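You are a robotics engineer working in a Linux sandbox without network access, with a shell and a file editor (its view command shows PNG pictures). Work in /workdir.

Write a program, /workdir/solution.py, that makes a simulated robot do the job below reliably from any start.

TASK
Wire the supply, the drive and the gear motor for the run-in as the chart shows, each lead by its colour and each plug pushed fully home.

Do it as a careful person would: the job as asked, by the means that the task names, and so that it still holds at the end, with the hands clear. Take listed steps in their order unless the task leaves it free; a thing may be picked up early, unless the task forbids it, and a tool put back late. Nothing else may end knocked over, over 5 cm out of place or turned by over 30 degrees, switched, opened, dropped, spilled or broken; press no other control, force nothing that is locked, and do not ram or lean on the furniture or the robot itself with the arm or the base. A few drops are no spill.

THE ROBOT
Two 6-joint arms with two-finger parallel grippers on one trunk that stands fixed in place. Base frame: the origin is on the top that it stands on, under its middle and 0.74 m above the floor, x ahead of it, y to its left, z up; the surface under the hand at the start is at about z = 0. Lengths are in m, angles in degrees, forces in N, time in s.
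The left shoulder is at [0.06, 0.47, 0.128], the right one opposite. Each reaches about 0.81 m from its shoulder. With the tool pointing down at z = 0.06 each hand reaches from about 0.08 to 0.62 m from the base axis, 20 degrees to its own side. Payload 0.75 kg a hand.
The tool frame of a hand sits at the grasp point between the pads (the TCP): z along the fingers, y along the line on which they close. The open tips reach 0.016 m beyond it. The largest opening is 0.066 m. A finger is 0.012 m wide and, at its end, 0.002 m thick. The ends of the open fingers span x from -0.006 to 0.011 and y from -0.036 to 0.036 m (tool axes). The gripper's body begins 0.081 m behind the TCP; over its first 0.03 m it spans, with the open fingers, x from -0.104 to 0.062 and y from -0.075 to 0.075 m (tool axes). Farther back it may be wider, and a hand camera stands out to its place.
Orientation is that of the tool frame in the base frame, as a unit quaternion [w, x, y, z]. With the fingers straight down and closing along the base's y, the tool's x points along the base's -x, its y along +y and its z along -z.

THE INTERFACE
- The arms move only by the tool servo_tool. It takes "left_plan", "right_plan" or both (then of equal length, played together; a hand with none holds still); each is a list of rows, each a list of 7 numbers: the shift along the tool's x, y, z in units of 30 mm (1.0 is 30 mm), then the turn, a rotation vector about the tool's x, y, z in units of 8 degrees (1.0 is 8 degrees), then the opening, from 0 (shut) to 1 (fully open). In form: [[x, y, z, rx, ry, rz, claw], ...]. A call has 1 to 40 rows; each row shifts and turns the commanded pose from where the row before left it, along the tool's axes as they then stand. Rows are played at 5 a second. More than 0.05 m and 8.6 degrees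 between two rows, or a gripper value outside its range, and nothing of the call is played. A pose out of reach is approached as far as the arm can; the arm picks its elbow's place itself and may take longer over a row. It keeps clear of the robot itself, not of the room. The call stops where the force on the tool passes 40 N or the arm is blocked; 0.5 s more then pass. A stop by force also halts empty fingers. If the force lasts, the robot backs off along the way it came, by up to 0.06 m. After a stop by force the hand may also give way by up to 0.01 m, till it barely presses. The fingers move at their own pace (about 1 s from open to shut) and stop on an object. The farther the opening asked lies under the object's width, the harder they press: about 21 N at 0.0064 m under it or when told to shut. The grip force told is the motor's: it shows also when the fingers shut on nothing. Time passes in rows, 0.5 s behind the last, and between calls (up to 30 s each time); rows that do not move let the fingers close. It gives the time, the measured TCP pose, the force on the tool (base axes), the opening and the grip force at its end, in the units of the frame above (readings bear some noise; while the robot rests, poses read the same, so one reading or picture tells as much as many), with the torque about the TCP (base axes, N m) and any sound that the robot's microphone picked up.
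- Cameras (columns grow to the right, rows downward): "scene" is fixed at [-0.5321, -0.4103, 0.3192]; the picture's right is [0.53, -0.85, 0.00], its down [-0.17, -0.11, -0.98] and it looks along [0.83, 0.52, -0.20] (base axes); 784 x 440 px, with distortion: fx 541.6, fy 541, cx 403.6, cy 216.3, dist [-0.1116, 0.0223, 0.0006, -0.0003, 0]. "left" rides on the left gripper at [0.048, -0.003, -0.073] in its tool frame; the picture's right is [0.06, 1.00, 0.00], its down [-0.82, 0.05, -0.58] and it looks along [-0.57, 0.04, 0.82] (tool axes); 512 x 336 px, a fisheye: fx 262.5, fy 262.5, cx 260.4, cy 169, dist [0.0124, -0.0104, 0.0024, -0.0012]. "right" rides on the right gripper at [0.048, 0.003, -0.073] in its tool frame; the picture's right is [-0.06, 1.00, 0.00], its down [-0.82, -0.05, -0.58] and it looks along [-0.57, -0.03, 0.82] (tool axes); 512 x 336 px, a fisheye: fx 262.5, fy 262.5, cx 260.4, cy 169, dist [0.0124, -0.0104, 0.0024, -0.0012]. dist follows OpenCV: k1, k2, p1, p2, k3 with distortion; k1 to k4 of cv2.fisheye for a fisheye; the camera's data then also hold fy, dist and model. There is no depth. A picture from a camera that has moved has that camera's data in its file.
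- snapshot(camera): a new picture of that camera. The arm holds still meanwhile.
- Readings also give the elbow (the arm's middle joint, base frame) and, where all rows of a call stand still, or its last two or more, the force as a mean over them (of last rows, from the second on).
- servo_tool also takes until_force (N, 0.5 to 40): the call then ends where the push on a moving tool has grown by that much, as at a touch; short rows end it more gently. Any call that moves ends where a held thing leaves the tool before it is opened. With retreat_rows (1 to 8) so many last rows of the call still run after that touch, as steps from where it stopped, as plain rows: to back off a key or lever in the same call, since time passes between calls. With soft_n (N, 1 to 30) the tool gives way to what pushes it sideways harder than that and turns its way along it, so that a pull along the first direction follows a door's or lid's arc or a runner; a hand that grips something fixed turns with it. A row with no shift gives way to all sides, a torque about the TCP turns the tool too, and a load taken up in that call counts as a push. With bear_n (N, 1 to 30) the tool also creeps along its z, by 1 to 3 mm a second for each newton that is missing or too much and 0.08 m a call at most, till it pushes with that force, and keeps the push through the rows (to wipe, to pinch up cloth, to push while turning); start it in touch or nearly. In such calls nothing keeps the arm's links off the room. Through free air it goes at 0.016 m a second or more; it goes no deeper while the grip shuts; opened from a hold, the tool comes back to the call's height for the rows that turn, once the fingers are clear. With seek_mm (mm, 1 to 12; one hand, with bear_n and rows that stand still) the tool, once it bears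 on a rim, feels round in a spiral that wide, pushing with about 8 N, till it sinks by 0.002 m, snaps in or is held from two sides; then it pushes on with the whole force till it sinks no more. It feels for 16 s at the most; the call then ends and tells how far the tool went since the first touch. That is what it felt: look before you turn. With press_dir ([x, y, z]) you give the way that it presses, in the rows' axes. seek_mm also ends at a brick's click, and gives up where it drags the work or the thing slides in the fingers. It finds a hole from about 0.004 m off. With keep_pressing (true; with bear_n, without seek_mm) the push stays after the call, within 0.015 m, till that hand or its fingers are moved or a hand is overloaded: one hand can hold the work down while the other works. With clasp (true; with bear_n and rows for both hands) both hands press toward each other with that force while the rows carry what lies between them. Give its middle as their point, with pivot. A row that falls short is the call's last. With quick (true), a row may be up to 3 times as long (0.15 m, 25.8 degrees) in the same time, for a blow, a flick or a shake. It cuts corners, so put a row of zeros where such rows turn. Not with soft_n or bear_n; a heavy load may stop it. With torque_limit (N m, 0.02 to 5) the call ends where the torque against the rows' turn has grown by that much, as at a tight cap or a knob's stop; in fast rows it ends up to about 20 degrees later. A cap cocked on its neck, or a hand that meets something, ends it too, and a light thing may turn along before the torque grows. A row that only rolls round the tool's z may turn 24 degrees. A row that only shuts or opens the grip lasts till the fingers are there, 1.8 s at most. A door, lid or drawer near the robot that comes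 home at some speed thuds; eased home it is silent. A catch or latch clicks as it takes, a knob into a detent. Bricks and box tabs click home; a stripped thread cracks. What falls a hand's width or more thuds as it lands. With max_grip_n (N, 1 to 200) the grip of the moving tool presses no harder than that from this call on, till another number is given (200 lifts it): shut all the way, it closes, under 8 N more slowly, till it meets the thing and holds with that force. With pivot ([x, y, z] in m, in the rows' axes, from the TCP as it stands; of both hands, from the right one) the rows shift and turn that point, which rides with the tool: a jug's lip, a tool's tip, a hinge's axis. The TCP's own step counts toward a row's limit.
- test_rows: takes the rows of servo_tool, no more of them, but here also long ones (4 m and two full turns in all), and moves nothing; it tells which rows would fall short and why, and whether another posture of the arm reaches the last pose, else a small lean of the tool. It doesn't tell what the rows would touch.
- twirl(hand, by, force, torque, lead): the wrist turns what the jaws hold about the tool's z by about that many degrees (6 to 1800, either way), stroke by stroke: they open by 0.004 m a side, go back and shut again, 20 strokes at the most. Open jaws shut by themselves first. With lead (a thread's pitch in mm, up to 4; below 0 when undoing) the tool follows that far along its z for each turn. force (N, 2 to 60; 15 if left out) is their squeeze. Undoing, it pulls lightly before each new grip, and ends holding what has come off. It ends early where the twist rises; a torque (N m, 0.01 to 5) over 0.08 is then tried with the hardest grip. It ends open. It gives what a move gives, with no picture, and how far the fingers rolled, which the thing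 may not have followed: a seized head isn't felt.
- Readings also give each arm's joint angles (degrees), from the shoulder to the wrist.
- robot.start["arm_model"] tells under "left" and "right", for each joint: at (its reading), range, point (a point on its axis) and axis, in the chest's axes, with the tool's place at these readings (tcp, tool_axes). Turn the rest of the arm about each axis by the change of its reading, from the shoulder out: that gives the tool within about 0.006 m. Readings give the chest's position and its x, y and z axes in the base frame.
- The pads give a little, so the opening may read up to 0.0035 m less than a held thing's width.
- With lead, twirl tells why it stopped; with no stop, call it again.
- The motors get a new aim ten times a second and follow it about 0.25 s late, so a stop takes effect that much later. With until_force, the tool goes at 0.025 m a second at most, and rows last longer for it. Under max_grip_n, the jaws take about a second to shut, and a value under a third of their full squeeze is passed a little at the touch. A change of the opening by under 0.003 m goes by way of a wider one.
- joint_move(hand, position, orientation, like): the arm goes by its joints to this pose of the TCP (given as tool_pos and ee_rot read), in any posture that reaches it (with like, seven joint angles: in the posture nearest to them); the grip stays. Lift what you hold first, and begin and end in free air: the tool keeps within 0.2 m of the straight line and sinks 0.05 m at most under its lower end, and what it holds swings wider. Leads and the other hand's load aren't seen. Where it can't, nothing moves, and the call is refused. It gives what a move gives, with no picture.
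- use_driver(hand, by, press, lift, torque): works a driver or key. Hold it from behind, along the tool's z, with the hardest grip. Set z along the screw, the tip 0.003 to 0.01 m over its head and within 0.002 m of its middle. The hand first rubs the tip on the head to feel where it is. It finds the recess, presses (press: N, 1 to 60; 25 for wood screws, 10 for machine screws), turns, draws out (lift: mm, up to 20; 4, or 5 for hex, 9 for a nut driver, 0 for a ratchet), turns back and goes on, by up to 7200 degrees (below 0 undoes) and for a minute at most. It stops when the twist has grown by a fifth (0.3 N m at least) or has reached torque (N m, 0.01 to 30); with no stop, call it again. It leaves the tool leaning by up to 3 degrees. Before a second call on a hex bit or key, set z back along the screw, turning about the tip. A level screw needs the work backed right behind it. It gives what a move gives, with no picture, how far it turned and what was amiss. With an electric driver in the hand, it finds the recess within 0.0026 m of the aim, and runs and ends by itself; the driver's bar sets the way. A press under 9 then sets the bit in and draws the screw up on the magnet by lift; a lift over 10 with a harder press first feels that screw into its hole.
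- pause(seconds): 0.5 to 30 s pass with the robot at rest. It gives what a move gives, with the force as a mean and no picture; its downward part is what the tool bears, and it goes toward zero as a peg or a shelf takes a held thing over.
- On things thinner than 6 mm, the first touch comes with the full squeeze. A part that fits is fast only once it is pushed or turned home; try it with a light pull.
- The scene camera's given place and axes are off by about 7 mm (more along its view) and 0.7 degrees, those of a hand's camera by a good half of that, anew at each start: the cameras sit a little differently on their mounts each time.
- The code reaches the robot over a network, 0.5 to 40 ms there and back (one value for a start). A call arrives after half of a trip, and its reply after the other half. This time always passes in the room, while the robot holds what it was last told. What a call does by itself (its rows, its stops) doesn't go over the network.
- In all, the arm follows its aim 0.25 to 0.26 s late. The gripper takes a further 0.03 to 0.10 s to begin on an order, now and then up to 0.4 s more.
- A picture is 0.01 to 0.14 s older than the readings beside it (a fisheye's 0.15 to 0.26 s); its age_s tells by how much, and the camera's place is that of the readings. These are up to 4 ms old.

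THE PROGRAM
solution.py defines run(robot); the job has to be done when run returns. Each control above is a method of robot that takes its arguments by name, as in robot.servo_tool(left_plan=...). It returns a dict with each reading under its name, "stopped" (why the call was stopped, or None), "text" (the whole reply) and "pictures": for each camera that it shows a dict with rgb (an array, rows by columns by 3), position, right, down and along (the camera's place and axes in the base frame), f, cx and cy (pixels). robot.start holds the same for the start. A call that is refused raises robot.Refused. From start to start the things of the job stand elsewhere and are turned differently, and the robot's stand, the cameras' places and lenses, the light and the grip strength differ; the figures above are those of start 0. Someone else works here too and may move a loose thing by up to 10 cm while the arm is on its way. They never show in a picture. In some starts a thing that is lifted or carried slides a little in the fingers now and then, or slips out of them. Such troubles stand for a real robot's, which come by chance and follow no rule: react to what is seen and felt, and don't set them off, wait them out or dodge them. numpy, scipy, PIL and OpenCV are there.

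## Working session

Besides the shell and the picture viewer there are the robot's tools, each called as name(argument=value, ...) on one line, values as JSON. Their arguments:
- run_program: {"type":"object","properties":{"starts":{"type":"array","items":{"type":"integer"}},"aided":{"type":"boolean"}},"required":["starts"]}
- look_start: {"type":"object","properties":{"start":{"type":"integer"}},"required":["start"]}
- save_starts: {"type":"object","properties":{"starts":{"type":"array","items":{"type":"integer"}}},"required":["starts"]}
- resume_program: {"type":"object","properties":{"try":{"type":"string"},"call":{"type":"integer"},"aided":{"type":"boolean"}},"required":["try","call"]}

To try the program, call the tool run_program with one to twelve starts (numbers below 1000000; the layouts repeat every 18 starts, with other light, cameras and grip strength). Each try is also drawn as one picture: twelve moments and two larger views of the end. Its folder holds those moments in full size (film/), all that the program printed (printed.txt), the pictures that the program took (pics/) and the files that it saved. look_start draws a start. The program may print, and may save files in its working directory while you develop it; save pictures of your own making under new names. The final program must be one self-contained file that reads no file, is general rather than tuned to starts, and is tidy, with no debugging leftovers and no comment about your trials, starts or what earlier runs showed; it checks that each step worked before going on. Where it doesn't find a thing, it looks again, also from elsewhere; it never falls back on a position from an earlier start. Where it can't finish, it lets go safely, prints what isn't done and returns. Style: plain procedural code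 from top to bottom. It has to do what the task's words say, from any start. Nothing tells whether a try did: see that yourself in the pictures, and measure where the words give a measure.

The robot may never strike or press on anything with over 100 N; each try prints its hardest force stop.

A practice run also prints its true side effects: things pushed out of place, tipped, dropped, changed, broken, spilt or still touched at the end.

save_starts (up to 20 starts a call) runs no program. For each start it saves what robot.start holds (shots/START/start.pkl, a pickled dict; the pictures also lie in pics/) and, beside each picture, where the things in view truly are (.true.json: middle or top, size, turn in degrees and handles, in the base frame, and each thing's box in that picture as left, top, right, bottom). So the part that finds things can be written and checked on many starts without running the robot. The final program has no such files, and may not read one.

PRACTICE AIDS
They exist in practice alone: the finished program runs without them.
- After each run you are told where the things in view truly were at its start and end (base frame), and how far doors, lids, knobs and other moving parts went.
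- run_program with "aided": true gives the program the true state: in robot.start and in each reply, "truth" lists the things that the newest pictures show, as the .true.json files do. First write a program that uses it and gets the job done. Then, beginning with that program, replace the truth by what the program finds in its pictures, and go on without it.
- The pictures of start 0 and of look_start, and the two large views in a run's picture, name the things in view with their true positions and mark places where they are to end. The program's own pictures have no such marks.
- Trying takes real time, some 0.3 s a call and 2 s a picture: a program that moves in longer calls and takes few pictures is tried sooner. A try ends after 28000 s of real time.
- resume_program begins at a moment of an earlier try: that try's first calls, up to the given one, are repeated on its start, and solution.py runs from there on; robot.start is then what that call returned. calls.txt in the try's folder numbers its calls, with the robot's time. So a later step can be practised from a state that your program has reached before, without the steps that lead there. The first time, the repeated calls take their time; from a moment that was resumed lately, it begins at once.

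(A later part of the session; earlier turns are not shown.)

```bash
cd /workdir; cat src/c_move.py src/d_calib.py src/e_plug.py
```

```text
# ---------------------------------------------------------------- moving the arms

def take_reading(job, reply):
    """Keep the joint angles (sharpened by the finer reading of the tool's place) and the grip of both arms."""
    for hand in HANDS:
        q = np.delete(np.array(reply[hand + "_joint angles"], float), 2)
        slope = jacobian(hand, q)[:3]
        miss = reply[hand + "_tool_pos"] - forward(hand, q)[0]
        job[hand]["q"] = q + slope.T @ np.linalg.solve(slope @ slope.T + 0.003 ** 2 * np.eye(3), miss)
        job[hand]["opening"] = reply[hand + "_opening"]
        job[hand]["force"] = np.array(reply.get(hand + "_mean force", reply[hand + "_wrist_force"]), float)


def footing(hand, bench, errors):
    """The pose that takes places worked out from an arm's joints into the bench frame."""
    tilt = turn([errors[15], errors[16], 0.0])
    return compose(invert(bench_pose(bench)), (shoulder(hand) - tilt @ shoulder(hand) + errors[12:15], tilt))


def tool(job, hand, q=None):
    """The true pose of the tool in the bench frame."""
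    arm = job[hand]
    return compose(arm["footing"], forward(hand, (arm["q"] if q is None else q) + arm["errors"][:6]))


def joints_for(job, hand, pose):
    """The joint readings at which the tool truly has this pose, or None where the arm cannot."""
    q = inverse(hand, compose(invert(job[hand]["footing"]), pose))
    if q is None:
        return None
    q = q - job[hand]["errors"][:6]
    return q if np.all(q > JOINT_LOW) and np.all(q < JOINT_HIGH) else None


def friction_band(hand, q):
    """How far each joint's command leads it at rest under its load, and how much more it takes to move it."""
    out = np.hypot(*(arm_chain(hand, q)[1] - shoulder(hand))[:2])
    return np.array([0.0, 0.25 - 3.2 * out, -0.45, -0.1, 0.0, 0.0]), np.array([0.11, 0.3 + 1.7 * out, 0.32, 0.04, 0.04, 0.04])


def send(job, hand, aims, opening=None, rest=1):
    """Play commanded joint angles as rows and wait; True if the arm was not stopped."""
    arm = job[hand]
    arm["claw"] = arm["claw"] if opening is None else float(np.clip(opening / FULL_OPENING, 0, 1))
    rows, last = [], forward(hand, arm["aim"])
    for aim in aims:
        goal = forward(hand, aim)
        spin = turn_of(last[1].T @ goal[1])
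        parts = int(max(np.linalg.norm(goal[0] - last[0]) / 0.045, np.linalg.norm(spin) / 8.2)) + 1
        for part in range(parts):
            axes = last[1] @ turn(spin * part / parts)
            rows.append([*(axes.T @ (goal[0] - last[0]) / parts / 0.03), *(spin / parts / 8), arm["claw"]])
        last, arm["aim"] = goal, aim
    rows += [[0.0] * 6 + [arm["claw"]]] * rest
    for first in range(0, len(rows), 40):
        reply = job["robot"].servo_tool(**{hand + "_plan": np.array(rows[first:first + 40]).tolist()})
        take_reading(job, reply)
        job["heard"] += " " + str(reply.get("heard", ""))
        if reply["stopped"] or any("out of reach" in key for key in reply):
            arm["aim"] = arm["q"].copy()
            arm["unsure"] = not (reply["stopped"] and "now the measured one" in reply["stopped"])
            return False
    return True


def follow(job, hand, path, opening=None, rest=1, learn=0.7):
    """Lead the joints through these angles, each command ahead by the joint's friction, and learn that friction.

    The motors' aims follow a command only once it is some way off, so the wrist rolls a little before the last one.
    """
    arm = job[hand]
    aims, last, way = [], arm["q"], np.zeros(6, int)
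    for q in path:
        way = np.where(abs(q - last) > 0.02, np.sign(q - last), way).astype(int)
        sag, friction = friction_band(hand, q)
        aims.append(q + sag + way * friction + arm["lag"][0] + way * arm["lag"][1])
        last = q
    free = send(job, hand, aims[:-1] + [aims[-1] + [0, 0, 0, 0, 0, ROLL_BACK], aims[-1]], opening, rest)
    if free:
        miss = learn * np.clip(last - arm["q"], -0.6, 0.6)
        arm["lag"] += [miss * np.r_[0.7 * abs(way[:3]), 1, 1, 0.5], miss * np.r_[0.3 * way[:3], 0, 0, 0]]
        arm["lag"] = np.clip(arm["lag"], [[-1.2], [-0.08]], [[1.2], [0.3]])
    return free


def wound_heading(job, hand, q):
    """The tool's heading, counted on beyond half a turn as the wrist rolls."""
    rough = SIDE[hand] * (q[5] - q[0]) - job["bench"][2]
    return rough + wrap(tool_angles(tool(job, hand, q)[1])[0] - rough)


def straight_path(job, hand, start, goal, step=0.02):
    """Joint angles along the straight line between two sets of joint angles, or None where it leaves the reach."""
    ends = []
    for q in (start, goal):
        place, axes = tool(job, hand, q)
        ends.append(np.r_[place, wound_heading(job, hand, q), tool_angles(axes)[1:]])
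    change = ends[1] - ends[0]
    count = int(max(np.linalg.norm(change[:3]) / step, np.linalg.norm(change[3:]) / 7.0)) + 1
    path = []
    for k in range(1, count):
        between = ends[0] + change * k / count
        path.append(joints_for(job, hand, (between[:3], tool_axes(*between[3:]))))
    return None if any(q is None for q in path) else path + [goal]


def nudge_for(job, hand, pose, point):
    """The joint step that brings a point of the tool to its place in this pose; the angles count for less."""
    arm = job[hand]
    now = tool(job, hand)
    to_bench = arm["footing"][1]
    slope = jacobian(hand, arm["q"] + arm["errors"][:6])
    spin = to_bench @ slope[3:]
    shift = to_bench @ slope[:3] + np.cross(np.radians(spin.T), now[1] @ point).T
    miss = np.r_[(apply(pose, point) - apply(now, point)) / 0.0003, turn_of(pose[1] @ now[1].T) / 0.6]
    slope = np.vstack([shift / 0.0003, spin / 0.6])
    return np.linalg.solve(slope.T @ slope + 0.05 * np.eye(6), slope.T @ miss)


ROLL_BACK = 1.6


# ---------------------------------------------------------------- calibration on the sockets

def camera_in_tool(arm, errors=None):
    errors = arm["errors"] if errors is None else errors
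    return arm["mount"][0] + errors[6:9], arm["mount"][1] @ turn(errors[9:12])


def camera_of(job, view, bench=None, errors=None):
    """The true pose in the bench frame of the camera that took a view."""
    arm = job[view["hand"]]
    errors = arm["errors"] if errors is None else errors
    foot = arm["footing"] if bench is None else footing(view["hand"], bench, errors)
    return compose(foot, compose(forward(view["hand"], view["q"] + errors[:6]), camera_in_tool(arm, errors)))


def look(job, hand):
    view = dict(job["robot"].snapshot(camera=hand)["pictures"][hand])
    view.update(hand=hand, q=job[hand]["q"].copy(), opening=job[hand]["opening"])
    view["image"] = np.asarray(view["rgb"], np.float32)
    view["open"] = finger_distance(job, view)
    return view


def finger_outlines(opening, corners=None):
    """The outlines of both fingers as their camera sees them, in the tool's frame."""
    outline = FINGER_OUTLINE[:corners] + [0, opening / 2, 0]
    points = np.concatenate([np.linspace(a, b, 4, endpoint=False) + (b - a) / 8 for a, b in zip(outline, outline[1:])])
    return np.array([points, points * [1, -1, 1]])


def finger_distance(job, view):
    """For each pixel, how far it lies from the fingers and the dark corners of the picture."""
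    arm = job[view["hand"]]
    rows, columns = np.indices(view["rgb"].shape[:2])
    clear = (np.hypot(columns - view["cx"], rows - view["cy"]) < 1.11 * view["f"]).astype(np.uint8)
    for outline in project(view, apply(invert(camera_in_tool(arm)), finger_outlines(view["opening"]))):
        cv2.fillPoly(clear, [np.round(outline).astype(np.int32)], 0)
    return cv2.distanceTransform(clear, cv2.DIST_L2, 3) - (0 if arm["fingers"] else 14)


def finger_edges(job, views):
    """Points on the outline of the open fingers, from the brightest value of each pixel in these views."""
    view = dict(views[-1], image=np.max([view["image"] for view in views], axis=0))
    points = finger_outlines(view["opening"], 4)
    pixels = project(view, apply(invert(camera_in_tool(job[view["hand"]])), points))
    normals = unit(np.gradient(pixels, axis=1)[..., ::-1] * [1, -1]) * [[[1]], [[-1]]]
    edges = []
    for finger, outline, outward in zip(points, pixels, normals):
        shifts = np.stack(np.meshgrid(*[np.arange(-30, 31.0)] * 2), axis=-1).reshape(-1, 1, 2)
        bright = ramp(view["image"].max(axis=-1), 45, 80)
        step = (sample(bright, outline + shifts + 3 * outward) - sample(bright, outline + shifts - 3 * outward)).sum(axis=1)
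        found, rating = find_edges(view, outline + shifts[np.argmax(step)], outward, 5,
                                   lambda inner, outer: ramp(outer.max(axis=-1) / (inner.max(axis=-1) + 1), 1.3, 1.6))
        edges.append((finger[rating > 0.5], found[rating > 0.5], outward[rating > 0.5]))
    return [view] + [np.concatenate(pair) for pair in zip(*edges)]


def find_edges(view, pixels, normals, reach, is_edge):
    """Along each outward normal, the sub-pixel place of the nearest step from a thing to its surroundings.

    is_edge(inner, outer) rates the colours on both sides of a step from 0 to 1.  Gives the places and their ratings.
    """
    steps = np.arange(-reach - 3, reach + 3.01, 0.5)
    profile = sample(view["image"], pixels[:, None] + normals[:, None] * steps[:, None])
    inner, outer = (profile[:, 1:-11] + profile[:, :-12]) / 2, (profile[:, 11:-1] + profile[:, 12:]) / 2
    rating = is_edge(inner, outer)
    sharpness = np.linalg.norm(profile[:, 8:-4] - profile[:, 4:-8], axis=-1)
    best = np.argmax(rating * sharpness * (1 - 0.4 * abs(steps[6:-6]) / reach), axis=1)
    each = np.arange(len(pixels))
    inner, outer = inner[each, best], outer[each, best]
    window = profile[each[:, None], best[:, None] + np.arange(2, 11)]
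    across = outer - inner
    weights = across + 2.0 * (across @ [0.3, 0.59, 0.11])[:, None] * [0.9, 1.77, 0.33]
    share = ((window - inner[:, None]) * weights[:, None]).sum(-1) / ((across * weights).sum(-1)[:, None] + 1e-6)
    places = pixels + normals * (steps[6:-6][best] + 2.25 - 0.5 * np.clip(share, -0.2, 1.2).sum(axis=1))[:, None]
    return places, rating[each, best] * ramp(np.linalg.norm(across, axis=-1), 8, 20) * inside(view, places, 4)


def disc_rim(name, count=32, radius=DISC_RADIUS):
    angles = np.arange(count) * 2 * np.pi / count
    return socket_place(name) + radius * np.c_[0 * angles, np.cos(angles), np.sin(angles)]


def outline_normals(outline):
    along = np.roll(outline, -1, axis=0) - np.roll(outline, 1, axis=0)
    normals = unit(along[:, ::-1] * [1, -1])
    return normals * np.sign((normals * (outline - outline.mean(axis=0))).sum())


def face_likeness(rgb):
    top, low = rgb.max(axis=-1), rgb.min(axis=-1)
    return ramp((top - low) / (top + 10), 0.42, 0.3) * ramp(rgb[..., 1], 26, 40)


def disc_edges(view, camera, search):
    """Points of the discs' rims, their pixels and normals; search is how many pixels the camera may be off."""
    to_camera, rims = invert(camera), {}
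    for name in SOCKETS:
        sight = camera[0] - socket_place(name)
        outline = project(view, apply(to_camera, disc_rim(name)))
        if -unit(sight)[0] > 0.22 and np.linalg.norm(sight) < 0.42 and inside(view, outline.mean(axis=0), 0):
            rims[name] = outline
    scores = {}
    for name, outline in rims.items():
        middle = outline.mean(axis=0)
        shifts = np.stack(np.meshgrid(*[np.arange(-search, search + 1.0)] * 2), axis=-1)[..., None, :]
        like = likeness(view["image"], SOCKETS[name][0]) * (view["open"] > 1)
        inner = sample(like, middle + 0.72 * (outline[::2] - middle) + shifts)
        outer = sample(face_likeness(view["image"]) * (1 - like), middle + 1.3 * (outline[::2] - middle) + shifts)
        scores[name] = (inner * outer).mean(axis=-1)
    found = []
    if scores:
        together = sum(ndimage.maximum_filter(score, 1 + search // 3) ** 2 for score in scores.values())
        near = together > together.max() - 1e-6
        near = ndimage.binary_dilation(near, np.ones((3, 3)), iterations=1 + search // 5)
    for name, score in scores.items():
        score = ndimage.gaussian_filter(score, 1.0) * near
        row, column = np.unravel_index(np.argmax(score), score.shape)
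        if score[row, column] < (0.5 if search > 8 else 0.2):
            continue
        colour, normals = SOCKETS[name][0], outline_normals(rims[name])
        pixels, rating = find_edges(
            view, rims[name] + [column - search, row - search], normals, 3,
            lambda inner, outer: likeness(inner, colour) * face_likeness(outer) * ramp(outer[..., 1] / (inner.min(axis=-1) + 4), 1.4, 2))
        good = (rating > 0.5) & (sample(view["open"], pixels) > 4)
        if good.sum() >= 9:
            found.append((name, disc_rim(name)[good], pixels[good], normals[good]))
    return found


def edge_misses(view, to_camera, points, pixels, normals):
    return ((project(view, apply(to_camera, points)) - pixels) * normals).sum(axis=-1)


def disc_misses(view, camera, discs):
    points, pixels, normals = (np.concatenate([disc[k] for disc in discs]) for k in (1, 2, 3))
    return edge_misses(view, invert(camera), points, pixels, normals)


def calibrate(job):
    """Fit the bench's place, the joints' zero errors and the cameras' mounts to all views of the discs."""
    views = [view for view in job["views"] if view["discs"]]
    spread = np.r_[0.015, 0.015, 1.0, np.tile(np.r_[0.8, 0.8, 0.8, 2.0, 2.0, 3.0, [0.004] * 3, [0.3] * 3, [0.002] * 3, 0.25, 0.25, 0.3], 2)]
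    whiteners = []

    def misses(x, view, wobble=0.0):
        errors = x[3:].reshape(2, -1)[HANDS.index(view["hand"])]
        return disc_misses(view, camera_of(job, dict(view, q=view["q"] + wobble), x[:3], errors), view["discs"]) + errors[17]

    def residual(x):
        parts = [whitener @ misses(x, view) for whitener, view in zip(whiteners, views)]
        for hand, errors in zip(HANDS, x[3:].reshape(2, -1)):
            if job[hand]["fingers"]:
                view, *edges = job[hand]["fingers"]
                parts.append(edge_misses(view, invert(camera_in_tool(job[hand], errors)), *edges) / 0.7)
        return np.concatenate(parts + [np.zeros(0)])

    x = np.r_[job["bench"], job["left"]["errors"], job["right"]["errors"]]
    for view in views:
        slope = np.array([misses(x, view, step) - misses(x, view) for step in np.eye(6) * JOINT_WOBBLE])
        sizes, ways = np.linalg.eigh(slope.T @ slope + EDGE_NOISE ** 2 * np.eye(slope.shape[1]))
        whiteners.append((ways / np.sqrt(sizes)) @ ways.T)
    x = least_squares(residual, x, np.r_[job["rough bench"], np.zeros(36)], spread, rounds=5)
    job["bench"] = x[:3]
    for hand, errors in zip(HANDS, x[3:].reshape(2, -1)):
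        job[hand].update(errors=errors, footing=footing(hand, x[:3], errors))


JOINT_WOBBLE = 0.05
EDGE_NOISE = 0.4
FINGER_OUTLINE = np.array([[-0.0197, 0.0051, -0.035], [-0.0018, 0.0, 0.0152], [0.0085, 0.0, 0.0162], [0.0186, 0.023, -0.035],
                           [0.0252, 0.0254, -0.0435], [0.0274, 0.027, -0.054], [0.0178, 0.0275, -0.059], [0.0174, 0.028, -0.085],
                           [-0.037, 0.01, -0.085], [-0.0197, 0.0051, -0.035]])


# ---------------------------------------------------------------- measuring a plug

def plug_parts(colour):
    """Surface points of a plug's body and strain relief; x runs toward the pin from the front of the body."""
    angles = (np.arange(32) + 0.5) * 2 * np.pi / 32
    ring = np.c_[0 * angles, np.cos(angles), np.sin(angles)]
    half_width, half_height, corner, bevel = BOX_BODY if colour == "green" else ROUND_BODY
    core = np.sign(ring) * [0, half_width - corner, half_height - corner]
    stations = [(0, bevel), (0.3 * bevel, 0.3 * bevel), (bevel, 0), (BODY_LENGTH / 2, 0)]
    body = [core + ring * (corner - inset) - [x, 0, 0] for back, inset in stations for x in (back, BODY_LENGTH - back)]
    relief = [ring * 0.0045 - [BODY_LENGTH, 0, 0], ring * CABLE_RADIUS - [BODY_LENGTH + RELIEF_LENGTH, 0, 0]]
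    return np.concatenate(body), np.concatenate(relief)


def plug_outline(view, colour, seen):
    """Points on the outline of a plug at this pose in the camera's frame, with their pixels and outward normals."""
    parts = plug_parts(colour)
    hulls = []
    for part in parts:
        corners = project(view, apply(seen, part)).astype(np.float32)
        order = cv2.convexHull(corners, returnPoints=False).ravel()
        hulls.append((part[np.r_[order, order[0]]], corners[np.r_[order, order[0]]]))
    outline = []
    for (points, corners), (_, other) in zip(hulls, hulls[::-1]):
        run = np.r_[0, np.cumsum(np.linalg.norm(np.diff(corners, axis=0), axis=1))]
        marks = np.arange(0, run[-1], max(2.0, run[-1] / 80))
        points = np.stack([np.interp(marks, run, column) for column in points.T], axis=-1)
        pixels = project(view, apply(seen, points))
        free = np.array([cv2.pointPolygonTest(other, tuple(pixel.tolist()), True) < -2.5 for pixel in pixels])
        free &= points[:, 0] > 0.001 - BODY_LENGTH - RELIEF_LENGTH
        outline.append((points[free], pixels[free], outline_normals(pixels)[free]))
    return [np.concatenate(pair) for pair in zip(*outline)]


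def dark_likeness(rgb):
    """Black plastic: dark, and not the blue of the bench in shadow."""
    r, g, b = np.moveaxis(np.asarray(rgb, np.float32), -1, 0)
    spread = (np.maximum(np.maximum(r, g), b) - np.minimum(np.minimum(r, g), b)) / (np.maximum(r, b) + 12)
    return ramp(g, 95, 70) * ramp(spread, 0.3, 0.18)


def lead_likeness(rgb, colour):
    return dark_likeness(rgb) if colour == "black" else likeness(rgb, colour)


def plug_edges(view, colour, seen, reach):
    def is_edge(inner, outer):
        if colour == "black":
            return lead_likeness(inner, colour) * ramp(outer.max(axis=-1) - inner.max(axis=-1), 8, 20)
        return lead_likeness(inner, colour) * (1 - lead_likeness(outer, colour))

    points, pixels, normals = plug_outline(view, colour, seen)
    pixels, rating = find_edges(view, pixels, normals, reach, is_edge)
    visible = sample(view["open"], pixels) > 2
    good = visible & (rating > 0.4)
    return points[good], pixels[good], normals[good], max(visible.sum(), len(good) // 2, 1)


def shifted(pose, x):
    """A plug's pose, shifted along and turned about its own axes at the middle of its body."""
    middle = np.array([-BODY_LENGTH / 2, 0.0, 0.0])
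    return compose(pose, (x[:3] + middle - turn(x[3:6]) @ middle, turn(x[3:6])))


def fit_plug(view, colour, camera, pose, spread, reaches=(7, 4, 3), touching=False):
    """Fit a plug's outline, starting at a pose known within the spread; also gives the share of the outline found.

    The outline may seem a little swollen, most at the sides.  A touching plug has the tip of its pin on the face.
    """
    def misses(x):
        sideways = abs(points[:, 1]) / LYING_HEIGHT
        swell = x[6] + sideways ** 2 * (x[7] + x[8] * (1 + 2 * points[:, 0] / BODY_LENGTH))
        return edge_misses(view, compose(to_camera, shifted(pose, x)), points, pixels, normals) + swell

    def residual(x):
        gap = apply(shifted(pose, x), [PIN_LENGTH[colour], 0, 0])[0] - 0.0004
        return np.r_[misses(x) / (EDGE_NOISE * np.sqrt(max(len(points) / 25, 1))), touching * gap / 0.0004]

    x, to_camera, share = np.zeros(9), invert(camera), 0.0
    for reach in reaches:
        points, pixels, normals, count = plug_edges(view, colour, compose(to_camera, shifted(pose, x)), reach)
        if len(points) < 10:
            return pose, 0.0
        x = least_squares(residual, x, np.zeros(9), np.r_[spread, 0.25, 0.5, 0.4], rounds=3)
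        share = np.sum(abs(misses(x)) < 1.2) / count
    return shifted(pose, x), share


BODY_LENGTH = 0.0297
ROUND_BODY = (0.0079, 0.0079, 0.0079, 0.0012)
BOX_BODY = (0.0078, 0.0073, 0.0015, 0.0015)
BOX_SHELL = (0.0055, 0.0035)
RELIEF_LENGTH = 0.011
PIN_LENGTH = {"red": 0.0132, "black": 0.0132, "orange": 0.0088, "green": 0.0122}
LYING_HEIGHT = 0.0075
CABLE_RADIUS = 0.0023
```

```bash
cd /workdir; cat src/f_route.py src/g_start.py src/h_find.py
```

```text
# ---------------------------------------------------------------- keeping clear

def hand_balls(opening):
    """Balls (middle in the tool's frame, radius) that cover the fingers, the gripper and the wrist."""
    finger = np.array([[-0.004, 0.001, 0.014, 0.002], [0.004, 0.001, 0.014, 0.002], [0.001, 0.005, 0.002, 0.007],
                       [0.0, 0.008, -0.013, 0.011], [-0.001, 0.012, -0.032, 0.016], [0.0, 0.011, -0.055, 0.02]])
    finger[:, 1] += opening / 2
    body = [[0, y, -0.1, 0.025] for y in (-0.055, -0.02, 0.02, 0.055)]
    body += [[x, 0, -0.11, 0.032] for x in (-0.08, -0.045, 0.04)] + [[0.048, 0, -0.085, 0.024]]
    return np.vstack([finger, finger * [1, -1, 1, 1], body, [[0, 0, -0.145, 0.04], [0, 0, -HAND_LENGTH, 0.04]]])


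def arm_balls(job, hand, q, opening):
    """The balls of the hand with its load and, last, eight along the arm, in the bench frame."""
    elbow, wrist, pose = arm_chain(hand, q + job[hand]["errors"][:6])
    balls = np.vstack([*job[hand]["load"], hand_balls(opening)])
    links = np.vstack([np.linspace(wrist, elbow, 6)[1:], np.linspace(elbow, shoulder(hand), 5)[1:4]])
    return apply(job[hand]["footing"], np.vstack([apply(pose, balls[:, :3]), links])), np.r_[balls[:, 3], [0.033] * 8]


def box_distance(points, boxes):
    beyond = np.maximum(boxes[:, 0] - points[..., None, :], points[..., None, :] - boxes[:, 1])
    return (np.linalg.norm(np.maximum(beyond, 0), axis=-1) + np.minimum(beyond.max(axis=-1), 0)).min(axis=-1)


def stand_distance(points):
    """Distance of points in the base frame from the robot's post and the feet of its arms."""
    off = np.linalg.norm(points[..., None, :2] - STAND[:, :2], axis=-1) - STAND[:, 2]
    above = points[..., 2:] - STAND[:, 3]
    drums = np.hypot(np.maximum(off, 0), np.maximum(above, 0)) + np.minimum(np.maximum(off, above), 0)
    pole = np.hypot(points[..., 0] + POST_LEAN * points[..., 2], points[..., 1]) - 0.022
    return np.minimum(drums.min(axis=-1), pole)


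def standing_boxes(job):
    plugs = [socket_place(name) + [[-0.045, -0.009, -0.009], [0, 0.009, 0.009]] for name in job["plugged"]]
    return np.array(list(BOXES) + plugs)


def clearance(job, hand, q, opening):
    """The least gap between an arm and the things around it; only the fingers may come down to the bench."""
    points, radii = arm_balls(job, hand, q, opening)
    other = HANDS[hand == "left"]
    others, other_radii = arm_balls(job, other, job[other]["q"], FULL_OPENING)
    chart = np.max([(points - [0.1, 0, 0]) @ [-0.87, 0, 0.5], points[:, 2] - 0.29, abs(points[:, 1]) - 0.33], axis=0)
    return min((np.minimum(box_distance(points, standing_boxes(job)), chart) - radii).min(),
               (points[:, 2] - radii)[radii > 0.02].min() - 0.012,
               (stand_distance(apply(bench_pose(job["bench"]), points[:-8])) - radii[:-8]).min(),
               (np.linalg.norm(points[:, None] - others, axis=-1) - radii[:, None] - other_radii).min() - 0.02)


def feasible(job, hand, pose, opening, margin):
    """Joint angles for a pose that is in reach and clear by the margin, else None."""
    q = joints_for(job, hand, pose)
    return q if q is not None and clearance(job, hand, q, opening) >= margin else None


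def ways_round(job, hand, start, goal):
    """Lists of joint angles to pass between two postures: straight, then ever higher and wider."""
    yield []
    ends = [tool(job, hand, q) for q in (start, goal)]
    for height in (0.11, 0.17, 0.24, 0.33):
        lifted = [(np.r_[place[:2], max(place[2], height)], axes) for place, axes in ends]
        drawn = [(np.r_[np.clip(place[0], -0.13, -0.1), place[1:]], axes) for place, axes in lifted]
        for poses in (lifted[:1], lifted[1:], lifted, drawn, [lifted[0], *drawn, lifted[1]]):
            stops = [joints_for(job, hand, pose) for pose in poses]
            if all(q is not None for q in stops):
                yield stops
    for height in (0.2, 0.33):
        raised = [raised_posture(hand, q, height) for q in (start, goal)]
        yield raised
        yield [raised[0], np.r_[raised[0][:5], raised[1][5]], raised[1]]


def raised_posture(hand, q, height):
    """Fingers straight down at this height, with the same swing of the arm and roll of the wrist."""
    out = np.clip(np.hypot(*(arm_chain(hand, q)[1] - shoulder(hand))[:2]), 0.2, 0.4)
    plain = inverse(hand, (np.r_[shoulder(hand)[:2] + [out, 0], height], tool_axes(0)))
    return np.r_[q[0], plain[1:5], q[5]]


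def route(job, hand, start, goal, opening, margin):
    """A clear path of joint angles from one posture to another, or None."""
    needed = min(margin, *(clearance(job, hand, q, opening) - 0.002 for q in (start, goal)))
    lowest = min(tool(job, hand, q)[0][2] for q in (start, goal)) - 0.005
    for stops in ways_round(job, hand, start, goal):
        path = []
        for a, b in zip([start] + stops, stops + [goal]):
            leg = straight_path(job, hand, a, b)
            path += leg or list(np.linspace(a, b, int(abs(b - a).max() / 3) + 2)[1:])
        if all(clearance(job, hand, q, opening) >= needed and tool(job, hand, q)[0][2] > min(lowest, 0.1) for q in path):
            return path
    return None


def take_over(job, hand, rise=0.01):
    """Give the arm a known command just above where it stands."""
    place, axes = forward(hand, job[hand]["q"])
    aim = inverse(hand, (place + [0, 0, rise], axes))
    aim = job[hand]["q"] if aim is None else aim
    place, axes = forward(hand, aim)
    quaternion = np.roll(Rotation.from_matrix(axes).as_quat(), 1)
    try:
        take_reading(job, job["robot"].joint_move(hand=hand, position=place.tolist(), orientation=quaternion.tolist()))
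    except job["robot"].Refused:
        aim = job[hand]["q"]
    job[hand].update(aim=aim.copy(), unsure=False)


def go(job, hand, goal, opening=None, margin=0.015):
    """Travel to these joint angles through free air; True if the arm got there."""
    arm = job[hand]
    for _ in range(2):
        if arm["unsure"]:
            take_over(job, hand)
        path = route(job, hand, arm["q"], goal, max(arm["opening"], opening or 0), margin)
        if path is None:
            return False
        if follow(job, hand, path, opening, rest=2):
            return True
    return False


def slide(job, hand, pose, opening=None, rest=1, learn=0.6):
    """Move the tool straight to a pose close by; True if it got there unhindered."""
    if job[hand]["unsure"]:
        take_over(job, hand, 0.0)
    goal = joints_for(job, hand, pose)
    path = None if goal is None else straight_path(job, hand, job[hand]["q"], goal, 0.008)
    return path is not None and follow(job, hand, path, opening, rest, learn)


def park(job, hand):
    goal = raised_posture(hand, np.zeros(6), 0.32)
    return abs(job[hand]["q"] - goal).max() < 3 or go(job, hand, goal)


def work_with(job, hand):
    """Get the other arm out of this one's way."""
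    park(job, HANDS[hand == "left"])
    job["working"] = hand


def nearest_posture(job, hand, place, heading, pitch, opening, margin):
    """Joint angles at or near a wished pose that are in reach and clear, or None."""
    options = itertools.product((0, 0.03, -0.03, 0.06), (0, 0.04, -0.04, 0.08, -0.08), (0, 0.03, 0.06), (0, -15, 15, -30),
                                (0, 15, -15, 30, -30), (0, 25, -25))
    for *shift, lean, roll, swing in sorted(options, key=lambda x: np.linalg.norm(np.divide(x, [.03, .04, .03, 12, 15, 20]))):
        q = feasible(job, hand, (np.add(place, shift), tool_axes(heading + swing, pitch + lean, roll)), opening, margin)
        if q is not None:
            return q
    return None


BOXES = np.array([[[0, 0.164, 0], [0.12, 0.334, 0.11]], [[0, -0.115, 0], [0.07, 0.115, 0.1]],
                  [[0, -0.305, 0], [0.05, -0.175, 0.097]], [[0.05, -0.41, 0], [0.18, -0.26, 0.14]],
                  [[0.047, -0.362, 0], [0.12, -0.288, 0.255]]])
STAND = np.array([[0, 0, 0.053, 0.04], [-0.005, 0, 0.04, 0.085], [0.06, 0.47, 0.11, 0.022], [0.06, -0.47, 0.11, 0.022],
                  [0.06, 0.47, 0.065, 0.17], [0.06, -0.47, 0.065, 0.17]])
POST_LEAN = 0.27


# ---------------------------------------------------------------- getting ready

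def new_job(robot):
    job = {"robot": robot, "views": [], "plugged": [], "bench": None, "heard": "", "working": None, "failed": [],
           "chart": dict(CHART), "map": {}, "lying": {}, "near": np.array([-0.1, 0.0]), "setbacks": dict.fromkeys(COLOURS, 0)}
    for colour in COLOURS:
        forget(job, colour)
    for hand in HANDS:
        job[hand] = {"errors": np.zeros(18), "lag": np.zeros((2, 6)), "claw": 1.0, "fingers": None, "unsure": True, "load": []}
    take_reading(job, robot.start)
    for hand in HANDS:
        job[hand]["mount"] = compose(invert(forward(hand, job[hand]["q"])), given_camera(robot.start["pictures"][hand]))
    return job


def assume_bench(job, place):
    job["bench"] = job["rough bench"] = place
    for hand in HANDS:
        job[hand]["footing"] = footing(hand, place, job[hand]["errors"])


def own_side(job, hand):
    """1 where the arm stands at the left end of the row of sockets, -1 at the right end."""
    return np.sign(apply(invert(bench_pose(job["bench"])), shoulder(hand))[1])


def learn_arm(job, hand):
    """Look at the sockets from several sides, to learn how the arm and its camera truly stand."""
    side, views = own_side(job, hand), []
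    for x, y, z, heading, pitch in CALIBRATION_POSES:
        known = sum(len(view["discs"]) for view in views) >= 6
        margin = 0.02 if known else 0.045
        goal = nearest_posture(job, hand, (x, side * y, z), side * heading, pitch, FULL_OPENING, margin)
        if goal is None or not go(job, hand, goal, FULL_OPENING, margin):
            continue
        view = look(job, hand)
        view.update(discs=disc_edges(view, camera_of(job, view), 16 if known else 45), survey=z > 0.12)
        views.append(view)
        job["views"].append(view)
        if len(views) > 2:
            job[hand]["fingers"] = finger_edges(job, views)
        calibrate(job)
    for view in views:
        view["open"] = finger_distance(job, view)
        view["discs"] = disc_edges(view, camera_of(job, view), 6)
    calibrate(job)
    return sum(len(view["discs"]) for view in views) >= 8


def get_ready(job):
    """Find the sockets, learn both arms on them and find the leads; False if the sockets are not found."""
    place = find_bench(job["robot"].start["pictures"]["scene"])
    if place is None:
        return False
    assume_bench(job, place)
    for hand in HANDS:
        work_with(job, hand)
        learn_arm(job, hand)
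    for view in job["views"]:
        if view["survey"]:
            notice(job, view)
    return True


CHART = {"red": ("24 V", "+"), "black": ("0 V", "-"), "orange": ("MOTOR", "motor POWER"), "green": ("ENCODER", "motor ENCODER")}
CALIBRATION_POSES = ((-0.1, 0.17, 0.19, 0, 0), (-0.1, 0.03, 0.15, 0, 8), (-0.09, 0.12, 0.1, -50, 5), (-0.06, 0.04, 0.075, 0, 15),
                     (-0.1, 0.12, 0.1, 50, 5), (-0.075, 0.24, 0.08, 0, 22), (-0.14, 0.25, 0.2, 0, -15), (-0.12, 0.08, 0.2, 0, -20))


# ---------------------------------------------------------------- finding the leads

def on_map(layer, points):
    return sample(layer, (points[..., 1::-1] - MAP_GRID[0, 0, 1::-1]) / MAP_CELL)


def in_sight(job, view, camera, points):
    """Which points near the bench the view shows from above, with nothing in the way."""
    seen = apply(invert(camera), points)
    pixels, sight = project(view, seen), camera[0] - points
    shown = inside(view, pixels, 2) & (unit(seen)[..., 2] > 0.3) & (unit(sight)[..., 2] > 0.5)
    shown[shown] = sample(view["open"], pixels[shown]) > 2
    for rise in (0.0, 0.018, 0.036, 0.046, 0.07, 0.095, 0.14):
        between = points[shown] + sight[shown] * np.minimum(rise / sight[shown][:, 2:], 1)
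        shown[shown] = ((box_distance(between, standing_boxes(job)) > 0.002)
                        & (stand_distance(apply(bench_pose(job["bench"]), between)) > 0.002))
    return shown


def overhead(view, camera, shown, height):
    """The view as from straight above at this height: how much each shown cell of the map has each lead's colour."""
    colours = np.zeros(MAP_GRID.shape)
    colours[shown] = sample(view["image"], project(view, apply(invert(camera), MAP_GRID[shown] + [0, 0, height])))
    layers = {colour: lead_likeness(colours, colour) * shown for colour in COLOURS}
    value = colours.max(axis=-1)
    dark_line = ramp(value / (ndimage.grey_closing(value, 6) + 1), 0.8, 0.64) * ndimage.minimum_filter(shown, 5)
    coloured = ndimage.maximum_filter(np.max([layers[colour] for colour in COLOURS if colour != "black"], axis=0), 4)
    layers["black"] = np.maximum(layers["black"], dark_line) * (1 - ramp(coloured, 0.1, 0.5))
    return layers


def lying(place, heading, height):
    return np.r_[place[:2], height], rot_z(heading)


def heading_of(pose):
    return np.degrees(np.arctan2(pose[1][1, 0], pose[1][0, 0]))


def middle_of(plug):
    return apply(plug, [-BODY_LENGTH / 2, 0, 0])


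def roll_of(pose):
    return np.degrees(np.arctan2(pose[1][2, 1], pose[1][2, 2]))


def on_edge(plug, roll):
    """A plug at the same place on the bench, rolled by this angle."""
    height = LYING_HEIGHT * abs(rot_x(roll)[1, 1:]).sum()
    return np.r_[plug[0][:2], height], rot_z(heading_of(plug)) @ rot_x(roll)


def shell_match(view, camera, plug):
    """How well the bare metal ahead of the green plug agrees with an oblong shell at this pose."""
    corners = list(itertools.product((0, PIN_LENGTH["green"]), *[(half, -half) for half in BOX_SHELL]))
    pixels = np.round(8 * project(view, apply(compose(invert(camera), plug), corners))).astype(np.int32)
    mask = cv2.fillPoly(np.zeros(view["open"].shape, np.uint8), [cv2.convexHull(pixels)], 1, shift=3)
    warmth, green = view["image"][..., 0] / (view["image"][..., 2] + 1), likeness(view["image"], "green")
    around = warmth[(cv2.dilate(mask, np.ones((25, 25))) > 0) & (green < 0.1)]
    return np.sum((ramp(warmth - np.median(around), 0.04, 0.14) - 0.5) * (1 - green) * mask) if len(around) else 0.0


def fit_lying(view, camera, colour, plug):
    """The pose of a plug on the bench and how well it fits.  Its cable may hold the green one rolled onto an edge."""
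    flat, share = fit_plug(view, colour, camera, on_edge(plug, 0), [0.005, 0.005, 0.0003, 0.1, 0.5, 8], (8, 4, 3))
    fits = [(on_edge(flat, 0), share)]
    if colour == "green" and np.linalg.norm(camera[0] - plug[0]) < 0.19:
        for roll in (0, -25, 25, 45):
            start = moved(on_edge(flat, roll), (camera[0] - flat[0]) * [1, 1, 0] * 0.00006 * abs(roll) / camera[0][2])
            pose, share = fit_plug(view, colour, camera, start, [0.004, 0.004, 0.001, 10, 5, 8], (8, 5, 3, 3))
            other = rolled(pose, -np.copysign(90, roll_of(pose)))
            doubt = 4 * (abs(roll_of(pose)) < 20)
            pose = other if shell_match(view, camera, other) > shell_match(view, camera, pose) + doubt else pose
            fits.append((on_edge(pose, roll_of(pose) * (abs(roll_of(pose)) > 12)), share - 0.05))
    return max(fits, key=lambda fit: fit[1])


def plugs_in(view, camera, colour, layer):
    """The plugs of a colour in a view, as thick patches with a cable leaving them, each with how well it fits."""
    mask = cv2.morphologyEx((layer > 0.5).astype(np.uint8), cv2.MORPH_CLOSE, np.ones((3, 3)))
    thickness = ndimage.gaussian_filter(cv2.distanceTransform(mask, cv2.DIST_L2, 5), 1.0) * MAP_CELL
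    thickness[ndimage.maximum_filter(thickness, 21) > 0.016] = 0
    headings, plugs = np.arange(0, 360, 5), []
    ways = np.array([rot_z(heading)[:, 0] for heading in headings])
    for _ in range(5):
        peak, thick = MAP_GRID.reshape(-1, 3)[thickness.argmax()], thickness.max()
        if thick < 0.0052:
            break
        middle = MAP_GRID[(np.linalg.norm(MAP_GRID - peak, axis=-1) < 0.022) & (thickness > 0.65 * thick)].mean(axis=0)
        thickness[np.minimum(*np.linalg.norm([MAP_GRID - middle, MAP_GRID - peak], axis=-1)) < 0.02] = 0
        tails = on_map(layer, middle - ways[:, None] * np.linspace(0.02, 0.034, 8)[:, None]).mean(axis=1)
        tails = ndimage.gaussian_filter1d(tails, 1.0, mode="wrap")
        best = np.flatnonzero((tails == ndimage.maximum_filter1d(tails, 9, mode="wrap")) & (tails > max(0.25, 0.6 * tails.max())))
        fits = [fit_lying(view, camera, colour, lying(middle + ways[k] * BODY_LENGTH / 2, headings[k], LYING_HEIGHT))
                for k in best[:3]]
        plugs += [(plug, share * ramp(on_map(layer, apply(plug, TAIL_POINTS)).mean(), 0.2, 0.6)) for plug, share in fits]
    return distinct([(plug, share) for plug, share in plugs if share > 0.5])


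def distinct(plugs):
    """Of the plugs that share a place, the one that fits best; the best come first."""
    kept = []
    for plug, share in sorted(plugs, key=lambda fit: -fit[1]):
        if all(np.linalg.norm(middle_of(plug) - middle_of(other)) > 0.035 for other, _ in kept):
            kept.append((plug, share))
    return kept


def notice(job, view):
    """Bring the map of the cables and the list of the lying plugs up to date with a view."""
    camera = camera_of(job, view)
    shown = in_sight(job, view, camera, MAP_GRID + [0, 0, LYING_HEIGHT])
    for colour, layer in overhead(view, camera, shown, CABLE_RADIUS).items():
        job["map"][colour][shown] = layer[shown]
    layers = overhead(view, camera, shown, LYING_HEIGHT)
    for colour in (colour for colour in COLOURS if open_sockets(job, colour)):
        still = [(plug, share * (1 - 0.3 * on_map(1.0 * shown, apply(plug, BODY_POINTS)).min())) for plug, share in job["lying"][colour]
                 if on_map(shown * (1 - layers[colour]), apply(plug, BODY_POINTS)).mean() < 0.5]
        job["lying"][colour] = distinct(plugs_in(view, camera, colour, layers[colour]) + still)


def open_sockets(job, colour):
    return [name for name in job["chart"][colour] if name not in job["plugged"]]


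def forget(job, colour):
    job["map"][colour], job["lying"][colour] = np.zeros(MAP_GRID.shape[:2]), []


def cable_spots(job, colour):
    """Poses on straight, bare stretches of a cable, each with how clear it lies."""
    layers = job["map"]
    crowd = np.max([layers[each] for each in COLOURS], axis=0)
    offsets = np.stack(np.meshgrid(*[np.arange(-7, 8) * MAP_CELL] * 2, indexing="ij"), axis=-1)
    scores = []
    for heading in range(0, 180, 10):
        along, across = np.moveaxis(abs(offsets @ rot_z(heading)[:2, :2]), -1, 0)
        line = ramp(along, 0.012, 0.01) * ramp(across, 0.002, 0.0)
        flanks = ramp(along, 0.009, 0.007) * ramp(abs(across - 0.009), 0.003, 0.002)
        scores.append(cv2.filter2D(layers[colour], -1, line / line.sum()) - 1.5 * cv2.filter2D(crowd, -1, flanks / flanks.sum()))
    score, headings, spots = np.max(scores, axis=0), 10 * np.argmax(scores, axis=0), []
    while score.max() > 0.35:
        cell = np.unravel_index(np.argmax(score), score.shape)
        spots.append((lying(MAP_GRID[cell], headings[cell], CABLE_RADIUS), score[cell]))
        score[max(cell[0] - 4, 0):cell[0] + 5, max(cell[1] - 4, 0):cell[1] + 5] = 0
    return spots


def survey(job, colour, near):
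    """Look down on the bench from one place after another, the nearest first, until a lead's free plugs are found."""
    places = [(abs(middle - near[0]) / 0.05 + abs(own_side(job, hand) * y - near[1]) / 0.1 + 0.5 * (hand != job["working"])
               + abs(heading) / 15, hand, x, y, z, heading, pitch)
              for hand in HANDS for middle, x, y, z, heading, pitch in SURVEY_POSES]
    for _, hand, x, y, z, heading, pitch in sorted(places):
        if len(job["lying"][colour]) >= len(open_sockets(job, colour)):
            return
        work_with(job, hand)
        side = own_side(job, hand)
        goal = nearest_posture(job, hand, (x, side * y, z), side * heading, pitch, FULL_OPENING, 0.02)
        if goal is not None and go(job, hand, goal, FULL_OPENING):
            notice(job, look(job, hand))
            note("survey", hand, x, y, pitch, [(middle_of(plug)[:2].round(3), round(heading_of(plug)), round(share, 2)) for plug, share in job["lying"][colour]])


def crowding(job, colour, points):
    """How much of these places the other leads cover."""
    return np.max([on_map(job["map"][other], points) for other in COLOURS if other != colour], axis=0).mean()


MAP_CELL = 0.002
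MAP_GRID = np.stack(np.meshgrid(np.arange(-0.34, 0.008, MAP_CELL), np.arange(-0.5, 0.5, MAP_CELL), 0.0, indexing="ij"), axis=-1)[:, :, 0]
TAIL_POINTS = np.linspace([-0.033, 0, 0], [-0.044, 0, 0], 5)
BODY_POINTS = np.linspace([-0.005, -0.004, 0], [-0.025, 0.004, 0], 5)
SURVEY_POSES = ((-0.09, -0.11, 0.21, 0.19, 0, 0), (-0.09, -0.11, 0.06, 0.19, 0, 0), (-0.18, -0.14, 0.25, 0.2, 0, -20),
                (-0.18, -0.13, 0.1, 0.2, 0, -20), (-0.12, -0.12, 0.1, 0.14, -50, 0), (-0.12, -0.12, 0.2, 0.14, 40, 0))
```

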